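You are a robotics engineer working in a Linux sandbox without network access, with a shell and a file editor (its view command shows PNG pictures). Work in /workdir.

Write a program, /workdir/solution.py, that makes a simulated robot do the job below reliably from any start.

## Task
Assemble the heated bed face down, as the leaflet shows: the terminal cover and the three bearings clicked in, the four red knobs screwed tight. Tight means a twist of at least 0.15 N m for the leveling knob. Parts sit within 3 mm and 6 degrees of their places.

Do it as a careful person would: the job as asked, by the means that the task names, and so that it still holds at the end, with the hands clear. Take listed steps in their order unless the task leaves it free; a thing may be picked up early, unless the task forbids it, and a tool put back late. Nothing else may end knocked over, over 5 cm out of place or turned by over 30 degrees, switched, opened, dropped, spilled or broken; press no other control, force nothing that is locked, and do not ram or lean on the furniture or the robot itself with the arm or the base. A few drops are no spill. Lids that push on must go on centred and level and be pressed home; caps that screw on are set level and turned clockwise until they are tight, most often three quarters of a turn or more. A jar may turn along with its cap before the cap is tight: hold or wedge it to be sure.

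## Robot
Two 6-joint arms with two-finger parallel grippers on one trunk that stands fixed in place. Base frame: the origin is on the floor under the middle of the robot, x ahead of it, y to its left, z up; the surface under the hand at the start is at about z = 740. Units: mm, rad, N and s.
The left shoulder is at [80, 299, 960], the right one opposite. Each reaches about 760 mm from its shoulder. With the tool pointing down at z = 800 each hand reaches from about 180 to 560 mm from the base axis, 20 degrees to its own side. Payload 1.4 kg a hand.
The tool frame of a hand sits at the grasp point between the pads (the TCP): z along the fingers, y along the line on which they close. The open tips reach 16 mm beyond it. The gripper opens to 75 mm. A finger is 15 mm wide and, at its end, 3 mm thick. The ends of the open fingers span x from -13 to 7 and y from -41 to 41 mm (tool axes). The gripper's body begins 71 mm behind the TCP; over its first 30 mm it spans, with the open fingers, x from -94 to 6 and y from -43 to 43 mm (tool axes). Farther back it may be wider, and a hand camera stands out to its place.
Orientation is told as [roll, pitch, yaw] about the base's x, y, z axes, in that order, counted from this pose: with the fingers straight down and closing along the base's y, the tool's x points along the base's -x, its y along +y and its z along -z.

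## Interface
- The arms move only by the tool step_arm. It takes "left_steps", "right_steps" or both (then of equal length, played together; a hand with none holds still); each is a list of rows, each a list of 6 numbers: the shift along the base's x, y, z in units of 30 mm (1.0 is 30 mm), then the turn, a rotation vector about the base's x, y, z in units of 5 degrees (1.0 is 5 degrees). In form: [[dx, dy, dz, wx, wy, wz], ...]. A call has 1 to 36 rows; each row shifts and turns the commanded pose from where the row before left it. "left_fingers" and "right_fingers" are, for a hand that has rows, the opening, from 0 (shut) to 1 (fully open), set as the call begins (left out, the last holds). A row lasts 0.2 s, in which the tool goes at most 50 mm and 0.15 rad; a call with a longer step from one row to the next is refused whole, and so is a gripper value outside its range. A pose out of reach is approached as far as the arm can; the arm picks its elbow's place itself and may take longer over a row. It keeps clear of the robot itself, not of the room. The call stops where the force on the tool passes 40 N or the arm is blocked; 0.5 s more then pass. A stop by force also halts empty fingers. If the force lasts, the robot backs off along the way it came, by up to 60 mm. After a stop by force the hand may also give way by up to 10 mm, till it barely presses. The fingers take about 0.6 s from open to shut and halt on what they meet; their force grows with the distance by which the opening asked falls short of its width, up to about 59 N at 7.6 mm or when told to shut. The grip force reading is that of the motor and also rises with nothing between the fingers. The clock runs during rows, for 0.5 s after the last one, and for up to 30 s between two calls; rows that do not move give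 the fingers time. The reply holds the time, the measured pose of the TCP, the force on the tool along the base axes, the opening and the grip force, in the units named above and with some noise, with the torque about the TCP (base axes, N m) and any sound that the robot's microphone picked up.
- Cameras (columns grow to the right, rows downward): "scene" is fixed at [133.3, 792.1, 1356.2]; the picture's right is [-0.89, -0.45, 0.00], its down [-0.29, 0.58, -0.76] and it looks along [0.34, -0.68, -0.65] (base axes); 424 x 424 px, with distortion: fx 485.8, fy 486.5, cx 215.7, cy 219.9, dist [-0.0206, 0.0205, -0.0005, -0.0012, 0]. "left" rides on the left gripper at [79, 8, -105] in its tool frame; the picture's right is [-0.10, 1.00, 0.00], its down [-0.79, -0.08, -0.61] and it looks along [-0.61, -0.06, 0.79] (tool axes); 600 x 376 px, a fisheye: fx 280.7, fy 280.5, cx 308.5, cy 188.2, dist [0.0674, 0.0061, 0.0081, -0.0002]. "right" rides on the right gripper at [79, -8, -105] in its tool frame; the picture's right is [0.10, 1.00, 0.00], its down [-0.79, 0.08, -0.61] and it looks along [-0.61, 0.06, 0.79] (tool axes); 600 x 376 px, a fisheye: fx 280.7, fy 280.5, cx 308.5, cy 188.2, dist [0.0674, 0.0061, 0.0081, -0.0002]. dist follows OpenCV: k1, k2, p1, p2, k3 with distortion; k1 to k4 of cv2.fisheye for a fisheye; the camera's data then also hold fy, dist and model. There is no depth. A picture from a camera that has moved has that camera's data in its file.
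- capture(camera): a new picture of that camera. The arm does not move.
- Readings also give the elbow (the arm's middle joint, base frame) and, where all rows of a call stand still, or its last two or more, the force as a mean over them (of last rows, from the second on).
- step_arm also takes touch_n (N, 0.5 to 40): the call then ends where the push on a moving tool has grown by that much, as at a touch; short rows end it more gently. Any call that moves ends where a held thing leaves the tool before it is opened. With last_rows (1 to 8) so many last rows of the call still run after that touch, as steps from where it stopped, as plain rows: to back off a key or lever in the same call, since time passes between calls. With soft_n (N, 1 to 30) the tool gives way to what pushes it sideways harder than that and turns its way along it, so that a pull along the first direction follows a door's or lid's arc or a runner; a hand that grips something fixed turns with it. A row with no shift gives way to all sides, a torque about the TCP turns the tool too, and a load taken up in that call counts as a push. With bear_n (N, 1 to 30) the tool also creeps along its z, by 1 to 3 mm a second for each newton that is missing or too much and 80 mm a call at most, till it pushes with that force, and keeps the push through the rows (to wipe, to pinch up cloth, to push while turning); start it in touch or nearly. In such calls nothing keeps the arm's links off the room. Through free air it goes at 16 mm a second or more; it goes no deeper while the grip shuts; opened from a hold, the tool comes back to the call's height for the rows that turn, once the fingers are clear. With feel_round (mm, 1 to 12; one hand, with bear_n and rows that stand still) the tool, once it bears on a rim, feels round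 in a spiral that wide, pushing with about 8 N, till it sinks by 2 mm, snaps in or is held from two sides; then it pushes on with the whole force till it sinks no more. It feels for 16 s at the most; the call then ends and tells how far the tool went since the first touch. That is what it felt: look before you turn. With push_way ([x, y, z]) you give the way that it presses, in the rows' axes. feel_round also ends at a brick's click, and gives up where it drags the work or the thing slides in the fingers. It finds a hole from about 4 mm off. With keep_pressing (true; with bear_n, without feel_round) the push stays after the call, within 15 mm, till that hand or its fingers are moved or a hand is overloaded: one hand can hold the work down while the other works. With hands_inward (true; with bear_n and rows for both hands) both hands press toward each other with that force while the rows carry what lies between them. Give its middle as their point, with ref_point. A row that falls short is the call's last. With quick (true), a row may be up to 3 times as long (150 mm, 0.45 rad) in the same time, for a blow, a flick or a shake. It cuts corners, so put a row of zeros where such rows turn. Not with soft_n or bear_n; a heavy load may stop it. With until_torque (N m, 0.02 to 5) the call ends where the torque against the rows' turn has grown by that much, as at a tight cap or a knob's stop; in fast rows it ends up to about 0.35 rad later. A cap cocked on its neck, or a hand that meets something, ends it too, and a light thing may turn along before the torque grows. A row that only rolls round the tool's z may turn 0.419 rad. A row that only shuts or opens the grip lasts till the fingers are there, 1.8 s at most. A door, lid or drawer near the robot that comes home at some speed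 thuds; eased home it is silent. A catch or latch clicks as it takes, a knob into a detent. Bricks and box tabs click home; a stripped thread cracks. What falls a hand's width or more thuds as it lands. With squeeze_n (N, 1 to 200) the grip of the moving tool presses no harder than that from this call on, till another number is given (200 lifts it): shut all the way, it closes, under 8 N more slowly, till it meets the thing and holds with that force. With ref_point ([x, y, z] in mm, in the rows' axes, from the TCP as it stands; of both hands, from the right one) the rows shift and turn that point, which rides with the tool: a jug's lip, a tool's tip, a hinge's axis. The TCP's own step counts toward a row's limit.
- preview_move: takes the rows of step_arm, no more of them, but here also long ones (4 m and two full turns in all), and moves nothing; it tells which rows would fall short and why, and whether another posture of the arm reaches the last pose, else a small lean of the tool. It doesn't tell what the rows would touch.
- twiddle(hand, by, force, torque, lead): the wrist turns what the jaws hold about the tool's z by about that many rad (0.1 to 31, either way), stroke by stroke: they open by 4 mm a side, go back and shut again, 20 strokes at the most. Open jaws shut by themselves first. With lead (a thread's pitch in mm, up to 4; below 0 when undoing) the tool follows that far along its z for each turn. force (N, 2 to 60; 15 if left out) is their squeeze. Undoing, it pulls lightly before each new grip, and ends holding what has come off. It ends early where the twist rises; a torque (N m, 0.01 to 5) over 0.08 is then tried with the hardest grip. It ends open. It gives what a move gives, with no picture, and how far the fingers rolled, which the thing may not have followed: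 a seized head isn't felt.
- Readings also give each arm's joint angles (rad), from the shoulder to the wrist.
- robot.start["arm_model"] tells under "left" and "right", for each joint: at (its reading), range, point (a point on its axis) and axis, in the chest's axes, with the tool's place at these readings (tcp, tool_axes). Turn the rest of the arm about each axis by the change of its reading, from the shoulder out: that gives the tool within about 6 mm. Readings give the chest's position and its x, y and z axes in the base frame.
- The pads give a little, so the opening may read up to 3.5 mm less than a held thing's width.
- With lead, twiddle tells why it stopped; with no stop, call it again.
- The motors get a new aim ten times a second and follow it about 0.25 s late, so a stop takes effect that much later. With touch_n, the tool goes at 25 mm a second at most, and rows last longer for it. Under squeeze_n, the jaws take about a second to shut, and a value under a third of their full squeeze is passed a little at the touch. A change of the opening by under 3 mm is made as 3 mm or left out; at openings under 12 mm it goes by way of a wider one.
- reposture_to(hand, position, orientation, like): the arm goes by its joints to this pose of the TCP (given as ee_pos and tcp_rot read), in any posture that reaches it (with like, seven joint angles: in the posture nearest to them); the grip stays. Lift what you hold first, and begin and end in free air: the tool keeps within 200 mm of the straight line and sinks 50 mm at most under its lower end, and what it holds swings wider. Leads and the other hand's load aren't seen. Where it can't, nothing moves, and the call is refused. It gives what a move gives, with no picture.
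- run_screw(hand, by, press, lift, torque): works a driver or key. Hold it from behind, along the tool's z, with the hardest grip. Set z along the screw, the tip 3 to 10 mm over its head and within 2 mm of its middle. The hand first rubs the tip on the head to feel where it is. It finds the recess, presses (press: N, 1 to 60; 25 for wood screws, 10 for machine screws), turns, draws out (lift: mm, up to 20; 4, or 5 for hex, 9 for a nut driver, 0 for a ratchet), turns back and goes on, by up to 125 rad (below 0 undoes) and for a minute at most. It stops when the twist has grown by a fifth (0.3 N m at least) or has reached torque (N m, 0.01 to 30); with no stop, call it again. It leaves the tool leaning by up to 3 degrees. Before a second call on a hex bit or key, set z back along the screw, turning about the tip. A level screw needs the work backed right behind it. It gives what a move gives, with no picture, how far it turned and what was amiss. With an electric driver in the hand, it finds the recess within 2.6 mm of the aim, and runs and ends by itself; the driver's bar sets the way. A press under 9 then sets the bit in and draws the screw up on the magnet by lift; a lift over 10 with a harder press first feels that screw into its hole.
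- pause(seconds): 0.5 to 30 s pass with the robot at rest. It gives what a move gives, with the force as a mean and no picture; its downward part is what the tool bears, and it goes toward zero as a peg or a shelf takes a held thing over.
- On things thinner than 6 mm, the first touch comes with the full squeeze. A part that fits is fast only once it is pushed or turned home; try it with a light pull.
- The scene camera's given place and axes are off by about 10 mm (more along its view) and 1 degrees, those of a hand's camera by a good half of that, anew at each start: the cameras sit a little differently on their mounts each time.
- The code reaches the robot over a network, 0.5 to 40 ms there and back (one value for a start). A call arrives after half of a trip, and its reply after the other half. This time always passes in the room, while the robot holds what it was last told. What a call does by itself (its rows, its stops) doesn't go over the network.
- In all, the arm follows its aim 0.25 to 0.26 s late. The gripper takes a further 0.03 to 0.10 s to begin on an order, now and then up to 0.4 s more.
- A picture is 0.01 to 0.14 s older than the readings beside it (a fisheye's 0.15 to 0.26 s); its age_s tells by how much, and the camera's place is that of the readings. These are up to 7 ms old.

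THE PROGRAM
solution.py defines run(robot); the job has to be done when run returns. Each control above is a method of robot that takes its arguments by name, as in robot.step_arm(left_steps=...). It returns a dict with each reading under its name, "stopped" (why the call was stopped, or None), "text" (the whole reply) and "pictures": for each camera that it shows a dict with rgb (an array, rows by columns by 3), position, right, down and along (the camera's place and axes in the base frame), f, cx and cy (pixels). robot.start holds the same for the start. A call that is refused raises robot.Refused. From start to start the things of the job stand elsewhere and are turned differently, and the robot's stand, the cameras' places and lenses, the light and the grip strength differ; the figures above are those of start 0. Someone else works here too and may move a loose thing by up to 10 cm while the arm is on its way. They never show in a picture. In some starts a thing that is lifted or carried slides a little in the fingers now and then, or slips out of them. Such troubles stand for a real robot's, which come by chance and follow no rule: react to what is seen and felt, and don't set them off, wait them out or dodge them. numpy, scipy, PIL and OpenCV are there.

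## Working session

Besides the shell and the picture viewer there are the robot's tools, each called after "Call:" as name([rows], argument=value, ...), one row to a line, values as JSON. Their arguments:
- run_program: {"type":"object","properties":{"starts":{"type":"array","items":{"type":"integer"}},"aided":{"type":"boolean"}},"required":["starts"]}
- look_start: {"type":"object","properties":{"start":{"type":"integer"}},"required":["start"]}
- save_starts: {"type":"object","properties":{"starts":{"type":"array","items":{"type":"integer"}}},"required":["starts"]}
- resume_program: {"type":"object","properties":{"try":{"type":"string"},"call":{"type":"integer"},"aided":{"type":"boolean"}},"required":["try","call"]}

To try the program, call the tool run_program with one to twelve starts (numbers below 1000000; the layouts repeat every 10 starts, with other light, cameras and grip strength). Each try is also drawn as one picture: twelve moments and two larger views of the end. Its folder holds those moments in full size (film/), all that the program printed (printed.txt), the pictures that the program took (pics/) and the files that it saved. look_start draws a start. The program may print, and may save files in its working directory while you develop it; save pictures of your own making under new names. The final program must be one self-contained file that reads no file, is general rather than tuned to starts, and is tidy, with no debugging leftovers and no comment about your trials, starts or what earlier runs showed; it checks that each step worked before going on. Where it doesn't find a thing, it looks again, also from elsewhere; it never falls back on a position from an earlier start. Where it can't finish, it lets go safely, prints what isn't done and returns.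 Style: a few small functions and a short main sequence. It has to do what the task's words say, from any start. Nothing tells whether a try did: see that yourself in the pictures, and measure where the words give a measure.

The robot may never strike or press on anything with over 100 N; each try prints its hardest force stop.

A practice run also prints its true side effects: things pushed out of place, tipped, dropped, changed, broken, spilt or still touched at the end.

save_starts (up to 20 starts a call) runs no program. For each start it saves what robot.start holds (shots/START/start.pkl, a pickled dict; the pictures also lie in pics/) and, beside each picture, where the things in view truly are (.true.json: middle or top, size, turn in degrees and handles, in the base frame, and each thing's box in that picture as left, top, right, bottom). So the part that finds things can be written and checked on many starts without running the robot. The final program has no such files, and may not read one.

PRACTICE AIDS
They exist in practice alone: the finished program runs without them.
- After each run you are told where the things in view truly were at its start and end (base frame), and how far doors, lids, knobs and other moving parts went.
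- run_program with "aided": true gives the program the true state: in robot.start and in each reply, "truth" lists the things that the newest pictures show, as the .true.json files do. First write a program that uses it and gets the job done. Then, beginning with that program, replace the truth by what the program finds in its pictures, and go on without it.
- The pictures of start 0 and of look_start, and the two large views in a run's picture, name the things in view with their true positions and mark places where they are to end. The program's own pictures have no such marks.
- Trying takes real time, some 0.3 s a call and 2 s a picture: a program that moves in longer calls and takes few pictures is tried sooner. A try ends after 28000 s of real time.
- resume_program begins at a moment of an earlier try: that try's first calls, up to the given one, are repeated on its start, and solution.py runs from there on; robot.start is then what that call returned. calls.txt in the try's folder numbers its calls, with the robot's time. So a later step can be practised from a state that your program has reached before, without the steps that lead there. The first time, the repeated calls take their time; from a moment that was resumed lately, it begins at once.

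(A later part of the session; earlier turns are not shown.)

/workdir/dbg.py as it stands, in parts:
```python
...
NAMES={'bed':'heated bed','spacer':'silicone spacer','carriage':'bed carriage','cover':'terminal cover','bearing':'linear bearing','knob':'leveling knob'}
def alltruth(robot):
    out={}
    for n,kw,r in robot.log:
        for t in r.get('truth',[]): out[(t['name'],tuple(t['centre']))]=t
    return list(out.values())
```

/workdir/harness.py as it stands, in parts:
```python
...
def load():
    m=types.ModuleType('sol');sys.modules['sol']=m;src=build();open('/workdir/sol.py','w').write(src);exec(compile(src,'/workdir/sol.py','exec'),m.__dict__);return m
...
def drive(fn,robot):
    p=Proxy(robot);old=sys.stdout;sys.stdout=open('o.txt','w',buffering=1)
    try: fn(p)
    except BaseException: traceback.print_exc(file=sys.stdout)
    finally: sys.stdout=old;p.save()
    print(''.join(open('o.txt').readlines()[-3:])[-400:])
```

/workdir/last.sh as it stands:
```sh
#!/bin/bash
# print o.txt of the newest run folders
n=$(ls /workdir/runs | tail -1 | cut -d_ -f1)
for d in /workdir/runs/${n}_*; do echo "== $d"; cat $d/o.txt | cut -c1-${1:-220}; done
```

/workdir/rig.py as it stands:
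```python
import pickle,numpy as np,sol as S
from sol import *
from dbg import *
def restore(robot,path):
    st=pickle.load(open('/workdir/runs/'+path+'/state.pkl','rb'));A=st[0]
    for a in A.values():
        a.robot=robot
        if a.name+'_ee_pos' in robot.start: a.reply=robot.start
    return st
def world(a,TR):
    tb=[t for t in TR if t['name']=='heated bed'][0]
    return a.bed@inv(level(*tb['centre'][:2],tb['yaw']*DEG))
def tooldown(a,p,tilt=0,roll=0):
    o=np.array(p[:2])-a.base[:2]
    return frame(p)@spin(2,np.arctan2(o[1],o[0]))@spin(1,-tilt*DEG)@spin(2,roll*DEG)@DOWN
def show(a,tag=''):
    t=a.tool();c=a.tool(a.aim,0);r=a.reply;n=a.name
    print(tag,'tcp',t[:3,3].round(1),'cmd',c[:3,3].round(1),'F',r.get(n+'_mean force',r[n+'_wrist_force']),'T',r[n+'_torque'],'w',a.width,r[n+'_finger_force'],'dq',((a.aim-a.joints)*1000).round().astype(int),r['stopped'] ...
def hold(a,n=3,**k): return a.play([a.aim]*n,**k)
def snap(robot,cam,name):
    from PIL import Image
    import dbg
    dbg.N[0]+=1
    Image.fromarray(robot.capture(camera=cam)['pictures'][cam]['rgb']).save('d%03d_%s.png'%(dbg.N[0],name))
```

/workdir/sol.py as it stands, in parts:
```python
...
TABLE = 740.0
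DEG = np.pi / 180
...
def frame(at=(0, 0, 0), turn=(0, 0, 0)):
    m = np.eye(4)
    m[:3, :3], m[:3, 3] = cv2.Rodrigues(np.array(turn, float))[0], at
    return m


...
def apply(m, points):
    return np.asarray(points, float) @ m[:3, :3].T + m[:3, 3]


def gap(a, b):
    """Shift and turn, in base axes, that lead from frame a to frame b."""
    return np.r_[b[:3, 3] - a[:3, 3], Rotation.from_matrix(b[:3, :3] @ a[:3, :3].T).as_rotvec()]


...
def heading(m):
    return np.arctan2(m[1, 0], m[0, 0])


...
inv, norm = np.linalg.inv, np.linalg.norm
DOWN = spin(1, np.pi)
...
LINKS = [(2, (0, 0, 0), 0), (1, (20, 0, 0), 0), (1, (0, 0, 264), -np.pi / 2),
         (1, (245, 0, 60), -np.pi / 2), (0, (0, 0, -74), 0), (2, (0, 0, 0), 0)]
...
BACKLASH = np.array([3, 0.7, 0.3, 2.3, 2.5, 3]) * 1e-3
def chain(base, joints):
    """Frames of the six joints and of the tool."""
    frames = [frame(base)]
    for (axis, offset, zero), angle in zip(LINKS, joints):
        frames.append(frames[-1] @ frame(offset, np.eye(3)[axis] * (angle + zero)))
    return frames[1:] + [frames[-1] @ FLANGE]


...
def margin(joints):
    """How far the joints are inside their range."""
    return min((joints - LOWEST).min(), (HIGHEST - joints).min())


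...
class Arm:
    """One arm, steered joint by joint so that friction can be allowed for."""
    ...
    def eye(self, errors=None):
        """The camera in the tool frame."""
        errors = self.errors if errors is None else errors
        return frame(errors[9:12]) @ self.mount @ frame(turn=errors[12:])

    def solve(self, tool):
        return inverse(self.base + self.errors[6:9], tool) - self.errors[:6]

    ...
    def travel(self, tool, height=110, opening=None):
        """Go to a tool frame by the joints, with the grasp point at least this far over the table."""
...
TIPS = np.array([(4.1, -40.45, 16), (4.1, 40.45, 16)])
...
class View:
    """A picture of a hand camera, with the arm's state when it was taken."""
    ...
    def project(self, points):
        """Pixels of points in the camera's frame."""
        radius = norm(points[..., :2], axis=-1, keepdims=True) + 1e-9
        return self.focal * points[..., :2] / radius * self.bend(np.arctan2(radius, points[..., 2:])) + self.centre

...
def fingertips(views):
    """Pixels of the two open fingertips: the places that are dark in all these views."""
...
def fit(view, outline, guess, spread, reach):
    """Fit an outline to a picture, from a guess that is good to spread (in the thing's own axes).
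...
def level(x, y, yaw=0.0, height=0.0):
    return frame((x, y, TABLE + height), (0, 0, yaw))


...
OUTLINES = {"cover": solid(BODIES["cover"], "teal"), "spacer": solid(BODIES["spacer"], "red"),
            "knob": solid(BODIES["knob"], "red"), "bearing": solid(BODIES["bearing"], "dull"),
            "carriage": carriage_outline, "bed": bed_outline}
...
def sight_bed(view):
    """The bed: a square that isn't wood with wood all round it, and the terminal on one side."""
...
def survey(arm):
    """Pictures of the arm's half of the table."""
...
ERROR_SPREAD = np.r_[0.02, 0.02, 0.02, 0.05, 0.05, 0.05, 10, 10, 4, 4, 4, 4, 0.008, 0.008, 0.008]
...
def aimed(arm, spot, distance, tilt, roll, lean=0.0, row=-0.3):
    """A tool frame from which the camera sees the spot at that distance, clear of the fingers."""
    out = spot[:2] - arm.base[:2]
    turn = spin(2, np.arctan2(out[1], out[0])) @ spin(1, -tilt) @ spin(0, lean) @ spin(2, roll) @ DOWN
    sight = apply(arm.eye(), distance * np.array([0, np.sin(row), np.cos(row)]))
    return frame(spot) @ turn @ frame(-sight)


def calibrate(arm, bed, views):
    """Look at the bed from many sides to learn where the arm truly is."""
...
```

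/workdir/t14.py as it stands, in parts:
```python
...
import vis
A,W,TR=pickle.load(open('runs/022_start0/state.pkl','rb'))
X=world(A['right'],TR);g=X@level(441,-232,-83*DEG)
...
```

Call:
run_program(starts=[0,5,9,3], aided=true)

```text
start 0: the program ran to its end; ended at 156 s after 100 calls; force stops 0; side effects: none; picture: runs/023_start0/film.png
truly, at the start (base frame, mm): heated bed middle [470.0, 100.0, 763.0], turned -90.0 degrees; silicone spacer middle [638.0, 140.0, 749.0], turned -167.0 degrees; silicone spacer middle [310.0, 474.0, 749.0], turned 56.0 degrees; silicone spacer middle [471.0, 228.0, 749.0], turned -121.0 degrees; silicone spacer middle [309.0, 434.0, 749.0], turned 115.0 degrees; bed carriage middle [441.0, -232.0, 752.0], turned -83.0 degrees; terminal cover middle [523.0, 428.0, 747.0], turned 69.0 degrees; linear bearing middle [402.0, 329.0, 747.0], turned -77.0 degrees; linear bearing middle [315.0, 232.0, 747.0], turned -21.0 degrees; linear bearing middle [602.0, 303.0, 747.0], turned -72.0 degrees; leveling knob middle [331.0, 20.0, 746.0], turned 42.0 degrees; leveling knob middle [534.0, -90.0, 746.0], turned 155.0 degrees; leveling knob middle [459.0, -67.0, 746.0], turned 168.0 degrees; leveling knob middle [296.0, -202.0, 746.0], turned -168.0 degrees; bearing rest middle [505.0, 310.0, 748.0], turned -90.0 degrees
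truly, at the end (base frame, mm): heated bed middle [470.0, 100.0, 763.0], turned -90.0 degrees; silicone spacer middle [638.0, 140.0, 749.0], turned -167.0 degrees; silicone spacer middle [310.0, 474.0, 749.0], turned 56.0 degrees; silicone spacer middle [471.0, 228.0, 749.0], turned -121.0 degrees; silicone spacer middle [309.0, 434.0, 749.0], turned 115.0 degrees; bed carriage middle [441.0, -232.0, 752.0], turned -83.0 degrees; terminal cover middle [523.0, 428.0, 747.0], turned 69.0 degrees; linear bearing middle [402.0, 329.0, 747.0], turned -77.0 degrees; linear bearing middle [315.0, 232.0, 747.0], turned -21.0 degrees; linear bearing middle [602.0, 303.0, 747.0], turned -72.0 degrees; leveling knob middle [331.0, 20.0, 746.0], turned 42.0 degrees; leveling knob middle [534.0, -90.0, 746.0], turned 155.0 degrees; leveling knob middle [459.0, -67.0, 746.0], turned 168.0 degrees; leveling knob middle [296.0, -202.0, 746.0], turned -168.0 degrees; bearing rest middle [505.0, 310.0, 748.0], turned -90.0 degrees
right 12 errors [  0.5  27.3 -22.8 -50.7  45.3  86.7  -0.1  -0.    1.5   0.7  -2.3   3.2  -3.    4.8  -9.7] rms [1.5 1.  0.7 0.8 0.7 0.8] [-0.2 -0.  -0.4 -0.2]
32 [[232.747 159.19 ]
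 [390.283 173.746]]

start 5: the program ran to its end; ended at 163 s after 100 calls; force stops 0; side effects: none; picture: runs/023_start5/film.png
truly, at the start (base frame, mm): heated bed middle [487.0, 27.0, 763.0], turned -87.0 degrees; silicone spacer middle [634.0, 118.0, 749.0], turned -51.0 degrees; silicone spacer middle [568.0, 281.0, 749.0], turned 52.0 degrees; silicone spacer middle [481.0, 307.0, 749.0], turned -106.0 degrees; silicone spacer middle [648.0, 284.0, 749.0], turned 2.0 degrees; bed carriage middle [556.0, -353.0, 752.0], turned 92.0 degrees; terminal cover middle [427.0, 198.0, 747.0], turned -153.0 degrees; linear bearing middle [412.0, 311.0, 747.0], turned 4.0 degrees; linear bearing middle [675.0, -41.0, 747.0], turned -145.0 degrees; linear bearing middle [521.0, 352.0, 747.0], turned -25.0 degrees; leveling knob middle [359.0, -392.0, 746.0], turned 80.0 degrees; leveling knob middle [424.0, -507.0, 746.0], turned 31.0 degrees; leveling knob middle [547.0, -120.0, 746.0], turned -63.0 degrees; leveling knob middle [366.0, -302.0, 746.0], turned -163.0 degrees; bearing rest middle [555.0, 210.0, 748.0], turned -90.0 degrees
truly, at the end (base frame, mm): heated bed middle [487.0, 27.0, 763.0], turned -87.0 degrees; silicone spacer middle [634.0, 118.0, 749.0], turned -51.0 degrees; silicone spacer middle [568.0, 281.0, 749.0], turned 52.0 degrees; silicone spacer middle [481.0, 307.0, 749.0], turned -106.0 degrees; silicone spacer middle [648.0, 284.0, 749.0], turned 2.0 degrees; bed carriage middle [556.0, -353.0, 752.0], turned 92.0 degrees; terminal cover middle [427.0, 198.0, 747.0], turned -153.0 degrees; linear bearing middle [412.0, 311.0, 747.0], turned 4.0 degrees; linear bearing middle [675.0, -41.0, 747.0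], turned -145.0 degrees; linear bearing middle [521.0, 352.0, 747.0], turned -25.0 degrees; leveling knob middle [359.0, -392.0, 746.0], turned 80.0 degrees; leveling knob middle [424.0, -507.0, 746.0], turned 31.0 degrees; leveling knob middle [547.0, -120.0, 746.0], turned -63.0 degrees; leveling knob middle [366.0, -302.0, 746.0], turned -163.0 degrees; leaflet middle [833.0, -59.0, 873.0], turned -93.0 degrees; bearing rest middle [555.0, 210.0, 748.0], turned -90.0 degrees
right 12 errors [ -0.4  15.4 -15.3 -41.2   1.4  75.   -0.   -0.   -0.2  -0.9   1.6   0.4  -0.9  -3.   -7.5] rms [1.1 1.2 0.5 0.6 0.7 0.8] [ 0.6  0.3 -0.2 -0.3]
32 [[228.927 151.25 ]
 [386.156 165.413]]

start 9: the program ran to its end; ended at 160 s after 100 calls; force stops 0; side effects: none; picture: runs/023_start9/film.png
truly, at the start (base frame, mm): heated bed middle [489.0, -45.0, 763.0], turned 101.0 degrees; silicone spacer middle [541.0, 341.0, 749.0], turned -161.0 degrees; silicone spacer middle [298.0, -14.0, 749.0], turned -160.0 degrees; silicone spacer middle [406.0, 257.0, 749.0], turned 162.0 degrees; silicone spacer middle [448.0, 284.0, 749.0], turned 43.0 degrees; bed carriage middle [508.0, -361.0, 752.0], turned 7.0 degrees; terminal cover middle [453.0, 240.0, 747.0], turned 81.0 degrees; linear bearing middle [330.0, 158.0, 747.0], turned -127.0 degrees; linear bearing middle [591.0, 153.0, 747.0], turned -68.0 degrees; linear bearing middle [409.0, 110.0, 747.0], turned -60.0 degrees; leveling knob middle [320.0, 44.0, 746.0], turned -151.0 degrees; leveling knob middle [388.0, -220.0, 746.0], turned -5.0 degrees; leveling knob middle [304.0, -124.0, 746.0], turned 59.0 degrees; leveling knob middle [452.0, -541.0, 746.0], turned 22.0 degrees; bearing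 rest middle [505.0, 160.0, 748.0], turned -90.0 degrees
truly, at the end (base frame, mm): heated bed middle [489.0, -45.0, 763.0], turned 101.0 degrees; silicone spacer middle [541.0, 341.0, 749.0], turned -161.0 degrees; silicone spacer middle [298.0, -14.0, 749.0], turned -160.0 degrees; silicone spacer middle [406.0, 257.0, 749.0], turned 162.0 degrees; silicone spacer middle [448.0, 284.0, 749.0], turned 43.0 degrees; bed carriage middle [508.0, -361.0, 752.0], turned 7.0 degrees; terminal cover middle [453.0, 240.0, 747.0], turned 81.0 degrees; linear bearing middle [330.0, 158.0, 747.0], turned -127.0 degrees; linear bearing middle [591.0, 153.0, 747.0], turned -68.0 degrees; linear bearing middle [409.0, 110.0, 747.0], turned -60.0 degrees; leveling knob middle [320.0, 44.0, 746.0], turned -151.0 degrees; leveling knob middle [388.0, -220.0, 746.0], turned -5.0 degrees; leveling knob middle [304.0, -124.0, 746.0], turned 59.0 degrees; leveling knob middle [452.0, -541.0, 746.0], turned 22.0 degrees; bearing rest middle [505.0, 160.0, 748.0], turned -90.0 degrees
right 12 errors [  0.3  11.3  -7.3  20.7 -32.5   1.1  -0.   -0.   -2.9  -2.7  -0.1   7.9  -5.7   0.9 -10.9] rms [1.2 1.1 0.8 0.7 1.  1. ] [ 0.2  0.3 -0.9  0. ]
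32 [[228.168 154.777]
 [393.306 170.264]]

start 3: the program ran to its end; ended at 165 s after 100 calls; force stops 0; side effects: none; picture: runs/023_start3/film.png
truly, at the start (base frame, mm): heated bed middle [572.0, -37.0, 763.0], turned -82.0 degrees; silicone spacer middle [421.0, 130.0, 749.0], turned -67.0 degrees; silicone spacer middle [467.0, 146.0, 749.0], turned -139.0 degrees; silicone spacer middle [414.0, 12.0, 749.0], turned 19.0 degrees; silicone spacer middle [432.0, -44.0, 749.0], turned -24.0 degrees; bed carriage middle [579.0, -269.0, 752.0], turned 77.0 degrees; terminal cover middle [421.0, -97.0, 747.0], turned -122.0 degrees; linear bearing middle [722.0, 110.0, 747.0], turned -3.0 degrees; linear bearing middle [536.0, 235.0, 747.0], turned 32.0 degrees; linear bearing middle [699.0, -14.0, 747.0], turned 98.0 degrees; leveling knob middle [574.0, -452.0, 746.0], turned -16.0 degrees; leveling knob middle [473.0, -416.0, 746.0], turned 126.0 degrees; leveling knob middle [493.0, -496.0, 746.0], turned -53.0 degrees; leveling knob middle [424.0, -329.0, 746.0], turned 91.0 degrees; bearing rest middle [605.0, 160.0, 748.0], turned -90.0 degrees
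truly, at the end (base frame, mm): heated bed middle [572.0, -37.0, 763.0], turned -82.0 degrees; silicone spacer middle [421.0, 130.0, 749.0], turned -67.0 degrees; silicone spacer middle [467.0, 146.0, 749.0], turned -139.0 degrees; silicone spacer middle [414.0, 12.0, 749.0], turned 19.0 degrees; silicone spacer middle [432.0, -44.0, 749.0], turned -24.0 degrees; bed carriage middle [579.0, -269.0, 752.0], turned 77.0 degrees; terminal cover middle [421.0, -97.0, 747.0], turned -122.0 degrees; linear bearing middle [722.0, 110.0, 747.0], turned -3.0 degrees; linear bearing middle [536.0, 235.0, 747.0], turned 32.0 degrees; linear bearing middle [699.0, -14.0, 747.0], turned 98.0 degrees; leveling knob middle [574.0, -452.0, 746.0], turned -16.0 degrees; leveling knob middle [473.0, -416.0, 746.0], turned 126.0 degrees; leveling knob middle [493.0, -496.0, 746.0], turned -53.0 degrees; leveling knob middle [424.0, -329.0, 746.0], turned 91.0 degrees; leaflet middle [884.0, -119.0, 873.0], turned -96.0 degrees; bearing rest middle [605.0, 160.0, 748.0], turned -90.0 degrees
right 12 errors [ -0.2  10.4  -1.   37.2  23.9 -26.6   0.1   0.1  -1.2   2.8   0.3   0.7  -1.8   7.9   0.4] rms [1.2 0.8 0.6 0.6 1.  0.7] [-0.2  0.2  0.2 -0.2]
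32 [[228.571 157.282]
 [383.701 170.384]]
```

```bash
cd /workdir && ./last.sh 330
```

```text
== /workdir/runs/023_start0
right 12 errors [  0.5  27.3 -22.8 -50.7  45.3  86.7  -0.1  -0.    1.5   0.7  -2.3   3.2  -3.    4.8  -9.7] rms [1.5 1.  0.7 0.8 0.7 0.8] [-0.2 -0.  -0.4 -0.2]
32 [[232.747 159.19 ]
 [390.283 173.746]]
== /workdir/runs/023_start3
right 12 errors [ -0.2  10.4  -1.   37.2  23.9 -26.6   0.1   0.1  -1.2   2.8   0.3   0.7  -1.8   7.9   0.4] rms [1.2 0.8 0.6 0.6 1.  0.7] [-0.2  0.2  0.2 -0.2]
32 [[228.571 157.282]
 [383.701 170.384]]
== /workdir/runs/023_start5
right 12 errors [ -0.4  15.4 -15.3 -41.2   1.4  75.   -0.   -0.   -0.2  -0.9   1.6   0.4  -0.9  -3.   -7.5] rms [1.1 1.2 0.5 0.6 0.7 0.8] [ 0.6  0.3 -0.2 -0.3]
32 [[228.927 151.25 ]
 [386.156 165.413]]
== /workdir/runs/023_start9
right 12 errors [  0.3  11.3  -7.3  20.7 -32.5   1.1  -0.   -0.   -2.9  -2.7  -0.1   7.9  -5.7   0.9 -10.9] rms [1.2 1.1 0.8 0.7 1.  1. ] [ 0.2  0.3 -0.9  0. ]
32 [[228.168 154.777]
 [393.306 170.264]]
```

```bash
cd /workdir && cat > t15.py <<'E'
import harness,pickle,glob;S=harness.load()
from sol import *
def torques(base,q):
    F=chain(base,q);T=F[-1]
    masses=[(1,1.5,(F[1][:3,3]+F[2][:3,3])/2),(2,1.0,(F[2][:3,3]+F[3][:3,3])/2),(3,.45,F[4][:3,3]),(5,1.0,apply(T,(-35,0,-120)))]
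    t=np.zeros(6)
    for j in range(6):
        ax=F[j][:3,LINKS[j][0]]
        for k,m,c in masses:
            if k>=j: t[j]+=ax@np.cross((c-F[j][:3,3])/1000,(0,0,-9.81*m))
    return t
for name,sel in (('base',[]),('tilt',[0,1]),('sag',[2,3,4,5]),('gain',[6,7,8,9,10,11]),('len',[12,13,14]),('back',list(range(15,21))),('tilt+sag',list(range(6))),('all',list(range(21)))):
  print(name)
  for d in sorted(glob.glob('runs/023*')):
    a,D,tips,v0=pickle.load(open(d+'/state.pkl','rb'))
    tq=[torques(a.base,x[1]) for x in D];tm=np.mean(tq,0);qm=np.mean([x[1] for x in D],0)
    def res(x):
        e=x[:15]*ERROR_SPREAD;p=np.zeros(21);p[sel]=x[21:];rows=[x[:15],x[21:]/30,x[15:18]/30,x[18:21]/0.5];out=[]
        for (kind,q,way,seen,g,s),t in zip(D,tq):
            qq=q+e[:6]-(BACKLASH+p[15:21]/1000)*way+np.r_[0,p[2:6],0]*(t-tm)/1000+p[6:12]*(q-qm)/1000
            F=chain(np.zeros(3),qq)
            tool=frame(a.base+e[6:9],(p[0]/1000,p[1]/1000,0))@frame(F[1][:3,2]*p[12]+F[2][:3,0]*p[13]+F[5][:3,2]*p[14])@F[-1]
            G=frame((x[15],x[16],0),(0,0,x[17]/100))@g
            if kind!='bed': G=G@frame((x[18],x[19],0),(0,0,x[20]/100))
            out.append(gap(G,tool@a.eye(e)@seen)/np.repeat([0.7,0.004],3))
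        rows.append((v0.project(apply(inv(a.eye(e)),TIPS))-tips).ravel()/.4)
        return np.concatenate(out+rows)
    x=least_squares(res,np.r_[a.errors/ERROR_SPREAD,np.zeros(6+len(sel))],loss='soft_l1',f_scale=2).x
    r=res(x)[:6*len(D)].reshape(-1,6)*np.repeat([.7,4],3)
    print('  ',d[-2:],np.sqrt((r**2).mean(0)).round(2),x[21:].round(1),(x[:15]*ERROR_SPREAD*np.repeat([1000,1,1000],[6,6,3])).round(0)[[1,2,3,8]])
print(tm,np.std(tq,0))
E
python t15.py
```

```text
base
   t0 [0.84 1.14 1.54 4.66 6.25 4.28] [] [ 28. -23. -51.   2.]
   t3 [0.72 0.92 1.49 5.64 3.82 3.65] [] [ 15. -12.  43.  -1.]
   t5 [0.87 0.68 1.78 4.11 3.03 3.51] [] [ 13. -14. -41.   1.]
   t9 [0.78 0.92 1.7  5.86 5.37 3.61] [] [ 7. -9. 25. -3.]
tilt
   t0 [0.78 1.05 0.8  2.74 2.47 3.85] [ -8.4 -15.1] [ 25. -18. -48.  -1.]
   t3 [0.68 0.91 0.72 2.8  2.47 3.43] [ -3.3 -25.9] [ 37. -13.  43.  -3.]
   t5 [0.9  0.72 0.58 2.5  2.45 3.11] [ -5.  -12.9] [ 28. -17. -43.   1.]
   t9 [0.68 0.87 0.59 2.83 2.71 3.47] [ -5.2 -18.7] [ 22. -11.  26.  -5.]
sag
   t0 [0.74 1.25 1.12 3.46 3.67 4.15] [ 2.2  1.6 10.1  7.4] [  1. -11. -40.  -3.]
   t3 [0.72 0.93 1.25 5.35 3.68 3.71] [ 1.8  0.3  8.  -3.7] [-4. -3. 52. -6.]
   t5 [0.94 0.79 1.59 3.88 3.4  3.37] [ 1.8  0.2  9.7 11. ] [ -4.  -6. -32.  -3.]
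   t9 [0.72 0.98 1.46 5.9  4.11 3.67] [  1.8   3.    5.8 -11.1] [-7. -1. 30. -6.]
gain
   t0 [0.87 1.11 1.35 3.67 4.49 4.29] [ 2.3 13.5 -1.5 -6.  -1.2  1.4] [  4. -12. -38.  -3.]
   t3 [0.65 0.88 1.37 5.49 3.39 3.75] [ 0.1 12.9  2.7  0.1  2.6  0.5] [-1. -4. 51. -5.]
   t5 [0.89 0.78 1.7  4.14 3.04 3.53] [-6.2 10.   3.3  0.2 -6.5  0.2] [  6. -13. -34.  -2.]
   t9 [0.67 0.95 1.57 5.86 3.86 3.51] [-0.5  2.5 -3.3 -1.4  8.7  0.7] [ 2. -4. 24. -5.]
len
   t0 [0.84 1.21 1.52 4.66 6.02 4.28] [-0.8 -3.3  3. ] [ 28. -23. -51.  -2.]
   t3 [0.63 0.87 1.46 5.66 3.73 3.63] [ 1.4 -1.9 -0.7] [ 12. -11.  44.  -4.]
   t5 [0.87 0.74 1.75 4.07 3.06 3.54] [ 0.6 -2.   1.7] [ 13. -15. -40.  -3.]
   t9 [0.66 0.93 1.71 6.2  4.77 3.59] [-0.8 -3.5  0.3] [ 6. -5. 22. -5.]
back
   t0 [0.65 0.9  1.58 4.07 6.05 2.62] [-2.  -0.2 -0.1 -1.9 -2.4 -2.9] [ 27. -17. -55.   3.]
   t3 [0.55 0.65 1.55 5.09 2.99 1.91] [-1.4 -0.3 -0.2 -2.  -2.9 -2.5] [10. -3. 39. -1.]
   t5 [0.59 0.45 1.79 4.19 2.38 1.96] [-1.7 -1.  -0.1 -1.9 -2.1 -2.6] [  5.  -1. -45.   0.]
   t9 [0.43 0.62 1.62 5.53 4.2  1.83] [-2.1 -1.6 -0.5 -2.4 -2.9 -3.1] [ 2.  0. 21. -3.]
tilt+sag
   t0 [0.71 1.1  0.71 2.48 2.2  3.6 ] [ -5.7 -14.9   0.9   0.2   2.2  14.4] [ 17. -11. -46.  -2.]
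   t3 [0.68 0.96 0.7  2.46 2.07 3.31] [ -3.1 -25.6   0.7  -0.4  -0.1   8.9] [27. -5. 44. -4.]
   t5 [0.9  0.8  0.55 2.34 2.46 2.95] [ -4.8 -13.    1.   -0.7   1.8  13.5] [ 15.  -7. -40.  -1.]
   t9 [0.61 0.92 0.57 2.44 2.18 3.48] [ -5.4 -18.6   0.4   0.1  -3.9   7.5] [15. -1. 23. -5.]
all
   t0 [0.45 0.74 0.57 1.52 1.48 1.99] [ -7.2 -14.8   0.2   0.7   6.7   7.3   4.   13.4   9.6   5.5  -6.1  -0.3  -0.9  -2.5  -1.   -2.1  -0.6  -0.3  -2.2  -2.2  -2.7] [ 15.  -7. -49.  -1.]
   t3 [0.46 0.59 0.6  1.73 1.54 1.48] [ -2.9 -26.1   0.4   1.4   3.3   8.2   4.2  11.4   9.5   5.   -3.9  -0.6  -0.1  -1.4  -1.4  -1.5  -0.2  -0.6  -2.3  -2.4  -2.4] [26. -4. 45. -4.]
   t5 [0.5  0.48 0.35 1.98 1.85 1.62] [ -5.  -12.7   0.6  -0.2   0.9   1.6  -6.7   3.2   5.4   2.3 -10.8  -0.7   1.6  -0.   -1.3  -1.8  -0.4  -0.1  -2.1  -2.4  -2.6] [ 19. -11. -40.  -1.]
   t9 [0.37 0.53 0.33 1.77 1.39 1.97] [ -5.4 -17.9   0.5   0.9   1.7  19.5   1.6   8.8  12.    7.5   4.   -0.3  -1.9  -2.2   0.5  -2.2  -0.8  -0.2  -2.3  -2.3  -2.7] [18. -6. 23. -5.]
[ 0.     7.199  4.87   0.52  -0.013  0.002] [0.    2.534 0.287 0.285 0.099 0.026]
```

```bash
cd /workdir && cat > solution.py <<'E'
import sys
sys.path.insert(0,'/workdir')
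import harness,pickle,time
S=harness.load()
from sol import *
from dbg import *
from rig import *
def main(robot):
  A={n:Arm(robot,n) for n in('left','right')}
  park=lambda a:a.travel(frame((230,a.side*420,950))@DOWN)
  for a in A.values(): park(a)
  out={}
  for n,a in A.items():
    V=survey(a)
    beds=[b for v in V for b in sight_bed(v)];b=max(beds,key=lambda p:p[1])[0]
    a.bed=calibrate(a,level(*b[:2,3],heading(b)),V);TR=alltruth(robot);X=world(a,TR);D=[];rng=np.random.default_rng(1)
    for kind in ('bed','carriage')[:1+(n=='right')]:
        t=[t for t in TR if t['name']==NAMES[kind]][0];g=level(*t['centre'][:2],t['yaw']*DEG)
        for roll in (0,-30,-70,-100,-60,-20,0,0,0,30,70,100,60,20,0,0)*(1+(n=='left')):
            for _ in range(200):
                T=aimed(a,(X@g)[:3,3],rng.uniform(200,400),rng.uniform(-0.1,0.8),roll*DEG,rng.uniform(-.3,.3),rng.uniform(-.4,-.1))
                if margin(a.solve(T))>0.03 and min(T[2,3],(T@a.eye())[2,3]-30)>TABLE+75: break
            else: continue
            a.travel(T);v=View(a);p,s=fit(v,OUTLINES[kind],X@g,(15,15,8,.03,.03,.05),14)
            if s>0.6: D.append((kind,v.joints,v.way,inv(v.camera)@p,g,a.aim-a.joints))
    out[n]=(a,D,fingertips(V),V[0]);park(a)
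  pickle.dump(out,open('state.pkl','wb'))
def run(robot): harness.drive(main,robot)
E
sed -i "s/    print(arm.name, len(sightings).*//" p4_calib.py
```

```text
(no output)
```

Call:
run_program(starts=[0,5,14,21], aided=true)

```text
start 0: the program ran to its end; ended at 315 s after 200 calls; force stops 0; side effects: none; picture: runs/024_start0/film.png
truly, at the start (base frame, mm): heated bed middle [470.0, 100.0, 763.0], turned -90.0 degrees; silicone spacer middle [638.0, 140.0, 749.0], turned -167.0 degrees; silicone spacer middle [310.0, 474.0, 749.0], turned 56.0 degrees; silicone spacer middle [471.0, 228.0, 749.0], turned -121.0 degrees; silicone spacer middle [309.0, 434.0, 749.0], turned 115.0 degrees; bed carriage middle [441.0, -232.0, 752.0], turned -83.0 degrees; terminal cover middle [523.0, 428.0, 747.0], turned 69.0 degrees; linear bearing middle [402.0, 329.0, 747.0], turned -77.0 degrees; linear bearing middle [315.0, 232.0, 747.0], turned -21.0 degrees; linear bearing middle [602.0, 303.0, 747.0], turned -72.0 degrees; leveling knob middle [331.0, 20.0, 746.0], turned 42.0 degrees; leveling knob middle [534.0, -90.0, 746.0], turned 155.0 degrees; leveling knob middle [459.0, -67.0, 746.0], turned 168.0 degrees; leveling knob middle [296.0, -202.0, 746.0], turned -168.0 degrees; bearing rest middle [505.0, 310.0, 748.0], turned -90.0 degrees
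truly, at the end (base frame, mm): heated bed middle [470.0, 100.0, 763.0], turned -90.0 degrees; silicone spacer middle [638.0, 140.0, 749.0], turned -167.0 degrees; silicone spacer middle [310.0, 474.0, 749.0], turned 56.0 degrees; silicone spacer middle [471.0, 228.0, 749.0], turned -121.0 degrees; silicone spacer middle [309.0, 434.0, 749.0], turned 115.0 degrees; bed carriage middle [441.0, -232.0, 752.0], turned -83.0 degrees; terminal cover middle [523.0, 428.0, 747.0], turned 69.0 degrees; linear bearing middle [402.0, 329.0, 747.0], turned -77.0 degrees; linear bearing middle [315.0, 232.0, 747.0], turned -21.0 degrees; linear bearing middle [602.0, 303.0, 747.0], turned -72.0 degrees; leveling knob middle [331.0, 20.0, 746.0], turned 42.0 degrees; leveling knob middle [534.0, -90.0, 746.0], turned 155.0 degrees; leveling knob middle [459.0, -67.0, 746.0], turned 168.0 degrees; leveling knob middle [296.0, -202.0, 746.0], turned -168.0 degrees; bearing rest middle [505.0, 310.0, 748.0], turned -90.0 degrees

start 5: the program ran to its end; ended at 329 s after 200 calls; force stops 0; side effects: none; picture: runs/024_start5/film.png
truly, at the start (base frame, mm): heated bed middle [487.0, 27.0, 763.0], turned -87.0 degrees; silicone spacer middle [634.0, 118.0, 749.0], turned -51.0 degrees; silicone spacer middle [568.0, 281.0, 749.0], turned 52.0 degrees; silicone spacer middle [481.0, 307.0, 749.0], turned -106.0 degrees; silicone spacer middle [648.0, 284.0, 749.0], turned 2.0 degrees; bed carriage middle [556.0, -353.0, 752.0], turned 92.0 degrees; terminal cover middle [427.0, 198.0, 747.0], turned -153.0 degrees; linear bearing middle [412.0, 311.0, 747.0], turned 4.0 degrees; linear bearing middle [675.0, -41.0, 747.0], turned -145.0 degrees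; linear bearing middle [521.0, 352.0, 747.0], turned -25.0 degrees; leveling knob middle [359.0, -392.0, 746.0], turned 80.0 degrees; leveling knob middle [424.0, -507.0, 746.0], turned 31.0 degrees; leveling knob middle [547.0, -120.0, 746.0], turned -63.0 degrees; leveling knob middle [366.0, -302.0, 746.0], turned -163.0 degrees; bearing rest middle [555.0, 210.0, 748.0], turned -90.0 degrees
truly, at the end (base frame, mm): heated bed middle [487.0, 27.0, 763.0], turned -87.0 degrees; silicone spacer middle [634.0, 118.0, 749.0], turned -51.0 degrees; silicone spacer middle [568.0, 281.0, 749.0], turned 52.0 degrees; silicone spacer middle [481.0, 307.0, 749.0], turned -106.0 degrees; silicone spacer middle [648.0, 284.0, 749.0], turned 2.0 degrees; bed carriage middle [556.0, -353.0, 752.0], turned 92.0 degrees; terminal cover middle [427.0, 198.0, 747.0], turned -153.0 degrees; linear bearing middle [412.0, 311.0, 747.0], turned 4.0 degrees; linear bearing middle [675.0, -41.0, 747.0], turned -145.0 degrees; linear bearing middle [521.0, 352.0, 747.0], turned -25.0 degrees; leveling knob middle [359.0, -392.0, 746.0], turned 80.0 degrees; leveling knob middle [424.0, -507.0, 746.0], turned 31.0 degrees; leveling knob middle [547.0, -120.0, 746.0], turned -63.0 degrees; leveling knob middle [366.0, -302.0, 746.0], turned -163.0 degrees; bearing rest middle [555.0, 210.0, 748.0], turned -90.0 degrees

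start 14: the program ran to its end; ended at 317 s after 200 calls; force stops 0; side effects: none; picture: runs/024_start14/film.png
truly, at the start (base frame, mm): heated bed middle [545.0, -28.0, 763.0], turned -90.0 degrees; silicone spacer middle [411.0, 218.0, 749.0], turned 41.0 degrees; silicone spacer middle [463.0, 98.0, 749.0], turned 13.0 degrees; silicone spacer middle [492.0, 144.0, 749.0], turned -36.0 degrees; silicone spacer middle [425.0, 179.0, 749.0], turned 24.0 degrees; bed carriage middle [546.0, -289.0, 752.0], turned -111.0 degrees; terminal cover middle [372.0, 283.0, 747.0], turned -175.0 degrees; linear bearing middle [436.0, 325.0, 747.0], turned 43.0 degrees; linear bearing middle [651.0, 112.0, 747.0], turned -121.0 degrees; linear bearing middle [675.0, -64.0, 747.0], turned -78.0 degrees; leveling knob middle [379.0, -347.0, 746.0], turned -131.0 degrees; leveling knob middle [381.0, -275.0, 746.0], turned -170.0 degrees; leveling knob middle [392.0, -66.0, 746.0], turned 36.0 degrees; leveling knob middle [390.0, -141.0, 746.0], turned 136.0 degrees; bearing rest middle [555.0, 210.0, 748.0], turned -90.0 degrees
truly, at the end (base frame, mm): heated bed middle [545.0, -28.0, 763.0], turned -90.0 degrees; silicone spacer middle [411.0, 218.0, 749.0], turned 41.0 degrees; silicone spacer middle [463.0, 98.0, 749.0], turned 13.0 degrees; silicone spacer middle [492.0, 144.0, 749.0], turned -36.0 degrees; silicone spacer middle [425.0, 179.0, 749.0], turned 24.0 degrees; bed carriage middle [546.0, -289.0, 752.0], turned -111.0 degrees; terminal cover middle [372.0, 283.0, 747.0], turned -175.0 degrees; linear bearing middle [436.0, 325.0, 747.0], turned 43.0 degrees; linear bearing middle [651.0, 112.0, 747.0], turned -121.0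 degrees; linear bearing middle [675.0, -64.0, 747.0], turned -78.0 degrees; leveling knob middle [379.0, -347.0, 746.0], turned -131.0 degrees; leveling knob middle [381.0, -275.0, 746.0], turned -170.0 degrees; leveling knob middle [392.0, -66.0, 746.0], turned 36.0 degrees; leveling knob middle [390.0, -141.0, 746.0], turned 136.0 degrees; bearing rest middle [555.0, 210.0, 748.0], turned -90.0 degrees

start 21: the program ran to its end; ended at 324 s after 200 calls; force stops 0; side effects: none; picture: runs/024_start21/film.png
truly, at the start (base frame, mm): heated bed middle [540.0, -9.0, 763.0], turned 77.0 degrees; silicone spacer middle [607.0, 400.0, 749.0], turned -14.0 degrees; silicone spacer middle [358.0, -14.0, 749.0], turned 17.0 degrees; silicone spacer middle [600.0, 344.0, 749.0], turned 135.0 degrees; silicone spacer middle [573.0, 306.0, 749.0], turned 19.0 degrees; bed carriage middle [579.0, -224.0, 752.0], turned -90.0 degrees; terminal cover middle [395.0, 58.0, 747.0], turned 84.0 degrees; linear bearing middle [374.0, 162.0, 747.0], turned -106.0 degrees; linear bearing middle [445.0, 144.0, 747.0], turned -135.0 degrees; linear bearing middle [369.0, 236.0, 747.0], turned -62.0 degrees; leveling knob middle [345.0, -361.0, 746.0], turned -176.0 degrees; leveling knob middle [601.0, -388.0, 746.0], turned 51.0 degrees; leveling knob middle [409.0, -329.0, 746.0], turned 164.0 degrees; leveling knob middle [419.0, -441.0, 746.0], turned -25.0 degrees; bearing rest middle [555.0, 210.0, 748.0], turned -90.0 degrees
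truly, at the end (base frame, mm): heated bed middle [540.0, -9.0, 763.0], turned 77.0 degrees; silicone spacer middle [607.0, 400.0, 749.0], turned -14.0 degrees; silicone spacer middle [358.0, -14.0, 749.0], turned 17.0 degrees; silicone spacer middle [600.0, 344.0, 749.0], turned 135.0 degrees; silicone spacer middle [573.0, 306.0, 749.0], turned 19.0 degrees; bed carriage middle [579.0, -224.0, 752.0], turned -90.0 degrees; terminal cover middle [395.0, 58.0, 747.0], turned 84.0 degrees; linear bearing middle [374.0, 162.0, 747.0], turned -106.0 degrees; linear bearing middle [445.0, 144.0, 747.0], turned -135.0 degrees; linear bearing middle [369.0, 236.0, 747.0], turned -62.0 degrees; leveling knob middle [345.0, -361.0, 746.0], turned -176.0 degrees; leveling knob middle [601.0, -388.0, 746.0], turned 51.0 degrees; leveling knob middle [409.0, -329.0, 746.0], turned 164.0 degrees; leveling knob middle [419.0, -441.0, 746.0], turned -25.0 degrees; bearing rest middle [555.0, 210.0, 748.0], turned -90.0 degrees
```

```bash
cd /workdir && ls runs | tail -4 && cat > t16.py <<'E'
import harness,pickle,glob,sys;S=harness.load()
from sol import *
def torques(base,q):
    F=chain(base,q);T=F[-1]
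    masses=[(1,1.5,(F[1][:3,3]+F[2][:3,3])/2),(2,1.0,(F[2][:3,3]+F[3][:3,3])/2),(3,.45,F[4][:3,3]),(5,1.0,apply(T,(-35,0,-120)))]
    t=np.zeros(6)
    for j in range(6):
        ax=F[j][:3,LINKS[j][0]]
        for k,m,c in masses:
            if k>=j: t[j]+=ax@np.cross((c-F[j][:3,3])/1000,(0,0,-9.81*m))
    return t
for name,sel in (('base',[]),('sag',[2,3,4,5]),('gain',[6,7,8,9,10,11]),('back',list(range(15,21))),('gain+back+len',list(range(6,21))),('sag+back+len',[2,3,4,5]+list(range(12,21)))):
  print(name)
  for d in sorted(glob.glob('runs/024*')):
   for n,(a,D,tips,v0) in pickle.load(open(d+'/state.pkl','rb')).items():
    s2=[0,1]+sel
    tq=[torques(a.base,x[1]) for x in D];tm=np.mean(tq,0);qm=np.mean([x[1] for x in D],0)
    def res(x):
        e=x[:15]*ERROR_SPREAD;p=np.zeros(21);p[s2]=x[21:];rows=[x[:15],x[21:]/30,x[15:18]/30,x[18:21]/0.5];out=[]
        for (kind,q,way,seen,g,s),t in zip(D,tq):
            qq=q+e[:6]-(p[15:21]/1000)*way+np.r_[0,p[2:6],0]*(t-tm)/1000+p[6:12]*(q-qm)/1000
            F=chain(np.zeros(3),qq)
            tool=frame(a.base+e[6:9],(p[0]/1000,p[1]/1000,0))@frame(F[1][:3,2]*p[12]+F[2][:3,0]*p[13]+F[5][:3,2]*p[14])@F[-1]
            G=frame((x[15],x[16],0),(0,0,x[17]/100))@g
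            if kind!='bed': G=G@frame((x[18],x[19],0),(0,0,x[20]/100))
            out.append(gap(G,tool@a.eye(e)@seen)/np.repeat([0.7,0.004],3))
        rows.append((v0.project(apply(inv(a.eye(e)),TIPS))-tips).ravel()/.4)
        return np.concatenate(out+rows)
    x=least_squares(res,np.r_[a.errors/ERROR_SPREAD,np.zeros(6+len(s2))],loss='soft_l1',f_scale=2,xtol=1e-4).x
    r=res(x)[:6*len(D)].reshape(-1,6)*np.repeat([.7,4],3)
    print('  ',d[-2:],n[0],np.sqrt((r**2).mean(0)).round(1),x[21:].round(1),(x[:15]*ERROR_SPREAD*np.repeat([1000,1,1000],[6,6,3])).round(0)[[1,2,3,8]])
E
python t16.py
```

```text
024_start0
024_start14
024_start21
024_start5
base
   t0 l [0.4 0.7 0.4 1.8 1.1 1.7] [ 2.5 -4.8] [  4.  -1. -25.  -2.]
   t0 r [0.6 0.7 0.6 2.7 2.3 2.2] [-10.2 -14.3] [ 18.  -6. -55.   0.]
   14 l [0.7 0.8 0.6 2.1 1.5 1.8] [ 7.1 -5.6] [10. -7. 20. -3.]
   14 r [0.5 0.7 0.5 2.7 1.9 1.9] [ -2.7 -17.3] [ 19.  -1. -43.  -1.]
   21 l [1.3 1.  1.5 2.3 3.7 1.8] [ 9.  -8.4] [10.  8. 26. -1.]
   21 r [0.6 1.2 0.7 3.2 1.8 2.8] [ -2.8 -16.4] [18. -6. 85. -6.]
   t5 l [0.5 0.7 0.5 2.2 1.9 1.6] [ -0.8 -15.7] [20. -0. -6. -2.]
   t5 r [0.7 0.6 0.6 3.2 2.1 2. ] [ -4.7 -13.9] [ 21.  -4. -49.   1.]
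sag
   t0 l [0.4 0.6 0.3 1.5 1.2 1.6] [ 0.6 -9.4  0.8 -0.5  5.2 13. ] [  1.   2. -21.  -4.]
   t0 r [0.6 0.6 0.6 2.1 1.7 1.9] [ -6.9 -13.    1.   -0.1   7.8   8.4] [ 10.  -4. -48.  -2.]
   14 l [0.7 0.8 0.5 1.9 1.4 1.5] [  0.5 -14.7   0.5  -0.9   1.1  21.5] [14. -2. 21. -5.]
   14 r [0.5 0.7 0.5 2.1 1.9 1.9] [ -1.4 -16.7   0.9   0.7   5.4  10.3] [  8.   4. -38.  -3.]
   21 l [1.3 1.  1.5 2.  3.6 1.6] [  4.7 -14.3   0.5  -0.5   4.4  14.1] [12.  9. 30. -3.]
   21 r [0.6 1.1 0.6 3.  2.2 2.7] [ -2.9 -13.1   1.   -0.1   4.8  -2. ] [ 4. -1. 90. -8.]
   t5 l [0.5 0.7 0.4 1.8 1.8 1.5] [ -2.  -17.9   1.1  -0.6   5.3  11.8] [10.  7. -2. -4.]
   t5 r [0.6 0.6 0.5 2.8 2.3 1.9] [ -4.2 -13.6   1.1  -0.4   7.6  11.8] [ 10.  -0. -42.  -1.]
gain
   t0 l [0.4 0.6 0.2 1.4 1.1 1.6] [ -1.4 -13.4  -7.4   5.6   2.5  -0.  -12.2  -0.2] [ 10.  -2. -22.  -3.]
   t0 r [0.6 0.7 0.5 2.2 1.4 2.1] [ -8.6 -13.6  -3.6   4.9   0.2  -4.3  -4.   -0. ] [ 14.  -9. -47.  -2.]
   14 l [0.7 0.8 0.5 1.9 1.3 1.6] [  2.  -13.1   2.4   7.2   3.5   2.1  -5.6  -0.7] [11. -2. 22. -5.]
   14 r [0.5 0.6 0.5 2.2 1.8 1.9] [ -2.5 -17.1  -2.8   6.1   2.6   0.7  -5.4  -0.3] [ 13.   2. -40.  -2.]
   21 l [1.3 1.  1.4 2.1 3.6 1.5] [  3.5 -16.6   0.2   9.5   7.6   3.2  -6.1  -0.6] [18.  3. 33. -3.]
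   21 r [0.5 1.1 0.6 2.3 1.8 2.9] [ -5.  -10.7 -10.7   5.9   4.6   2.7  -1.9  -1.5] [ 13. -12.  89.  -7.]
   t5 l [0.4 0.7 0.3 1.6 1.8 1.7] [ -2.7 -19.3  -8.2   8.5   4.2   1.9  -9.3  -0.7] [19.  2. -3. -3.]
   t5 r [0.5 0.7 0.4 2.7 1.8 1.9] [ -5.1 -13.2  -6.9   8.9   8.4   5.1  -7.2  -0.8] [ 22. -11. -43.   1.]
back
   t0 l [0.4 0.5 0.3 1.6 1.  1.3] [ 3.4 -3.1  1.4 -0.2 -0.4 -0.1  0.5  0.1] [  3.  -4. -24.  -3.]
   t0 r [0.6 0.6 0.6 2.3 2.1 1.8] [-10.2 -14.3   1.3  -0.1   0.4   0.9   1.    0.6] [ 18.  -8. -53.  -0.]
   14 l [0.7 0.7 0.5 2.4 1.7 2. ] [ 9.3 -2.6  0.4  0.  -0.3  0.2 -0.7 -0.2] [  9. -11.  21.  -3.]
   14 r [0.5 0.6 0.5 2.7 1.8 1.7] [ -2.6 -17.8   1.    0.2   0.1   0.6   0.8   0.3] [ 21.  -4. -41.  -1.]
   21 l [1.1 0.9 1.1 1.9 2.7 1.7] [ 8.3 -8.5  0.7 -2.5 -2.7  0.5  0.6 -0.3] [12.  1. 32. -2.]
   21 r [0.5 0.8 0.6 2.5 1.7 2.2] [ -4.1 -12.2   2.5   0.1  -0.5  -0.1   0.6   1. ] [ 19. -13.  87.  -6.]
   t5 l [0.4 0.5 0.4 2.  1.8 1.5] [  2.8 -10.9   1.4  -0.1  -0.3   0.    0.2   0.2] [16. -4. -5. -2.]
   t5 r [0.6 0.6 0.5 3.  1.9 1.8] [ -4.8 -13.4   0.9  -0.2  -0.4   0.3   0.5   0.6] [ 23.  -8. -47.   1.]
gain+back+len
   t0 l [0.3 0.5 0.2 1.3 1.1 1.1] [ -2.  -15.   -4.2  -0.5  -6.6  -6.3 -13.6  -0.5   2.9   2.7  -2.5   1.2  -0.   -0.1   0.    0.2  -0.1] [  6.   3. -21.  -3.]
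   t0 r [0.6 0.6 0.5 1.8 1.4 1.6] [ -7.6 -14.2  -2.    4.6  -1.9  -5.5  -7.2   0.1   1.3   0.3  -0.7   1.2   0.3   0.4   0.7   0.3   0.5] [ 11.  -7. -45.  -3.]
   14 l [0.6 0.7 0.5 2.  1.4 1.5] [  4.  -10.    7.3  14.7  10.6   6.1  -5.2  -0.8  -1.5  -2.6   1.3   0.6   0.4  -0.1   0.5  -0.8  -0.3] [ 9. -5. 24. -6.]
   14 r [0.4 0.6 0.4 2.  1.8 1.7] [ -2.2 -17.   -0.6   6.2   1.4  -1.   -5.6  -0.3   1.1  -1.2  -0.1   0.9   0.5   0.1   0.5   0.5   0.2] [ 11.  -1. -36.  -4.]
   21 l [1.1 0.9 1.  1.6 2.7 1.2] [  3.2 -17.    4.1   7.4   6.3   4.1  -5.2  -1.   -0.6   1.2  -1.9   0.9  -2.4  -2.4   0.7   0.6  -0.5] [20.  3. 32.  0.]
   21 r [0.4 0.8 0.5 1.9 1.7 2.1] [ -4.5 -12.2  -2.1  11.8   9.2   4.   -9.1  -1.1  -0.5  -2.5  -0.5   2.3   0.5  -0.2   0.    0.    0.6] [ 14. -13.  91.  -8.]
   t5 l [0.4 0.5 0.3 1.5 1.5 1.1] [ -3.6 -20.8  -1.3   2.5  -4.3  -4.5 -11.7  -1.    2.9   2.4  -3.3   1.3   0.1  -0.1   0.1   0.   -0. ] [15.  6. -2. -2.]
   t5 r [0.4 0.5 0.4 2.5 1.8 1.6] [ -4.9 -13.4  -7.2   6.1   3.2   0.1 -12.6  -0.8   2.    0.2  -1.5   0.7   0.3   0.1   0.4  -0.3   0.5] [ 17. -10. -39.  -1.]
sag+back+len
   t0 l [0.3 0.5 0.2 1.3 1.1 1.1] [ 1.4 -7.7  0.8  0.   4.9 15.4  0.9  1.2 -1.9  1.3  0.1 -0.2 -0.   0.4  0.1] [  0.   1. -21.  -2.]
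   t0 r [0.6 0.5 0.5 1.8 1.5 1.5] [ -6.7 -13.9   1.   -0.1   7.1  18.9   0.8   0.5  -1.2   1.1   0.1   0.3   0.6   0.2   0.5] [ 10.  -4. -47.  -1.]
   14 l [0.6 0.7 0.5 2.1 1.6 1.6] [  2.8 -12.    0.5  -1.2  -0.3  19.5   1.    0.3   0.3   0.4   0.3  -0.2   0.3  -0.8  -0.1] [13. -7. 24. -6.]
   14 r [0.3 0.6 0.4 2.  1.8 1.6] [ -1.8 -17.2   0.8  -0.2   3.6  13.8   1.2  -0.7  -0.5   0.9   0.3  -0.1   0.4   0.5   0.3] [ 10.   1. -36.  -4.]
   21 l [1.1 0.9 1.  1.7 2.7 1.6] [  3.8 -16.    0.2   2.9   0.3   9.5   0.7   4.   -2.8   0.9  -2.6  -2.7   0.4   0.8  -0.3] [19.  2. 31.  1.]
   21 r [0.4 0.7 0.5 2.1 1.5 2. ] [ -3.3 -13.5   0.8  -0.8   4.6  27.4   1.3  -0.6  -1.8   2.4   0.4  -0.5  -0.1  -0.1   1. ] [ 8. -7. 91. -8.]
   t5 l [0.4 0.5 0.2 1.5 1.5 1.3] [  0.  -14.9   0.9  -0.5   5.   18.4   1.7   1.4  -3.1   1.2   0.2   0.    0.1   0.1   0.2] [ 9.  4. -2. -2.]
   t5 r [0.4 0.5 0.4 2.6 2.1 1.5] [ -4.6 -13.9   0.9  -1.3   4.   20.9   2.   -0.6  -0.8   0.9   0.1  -0.2   0.2  -0.1   0.6] [ 11.  -4. -39.  -3.]
```

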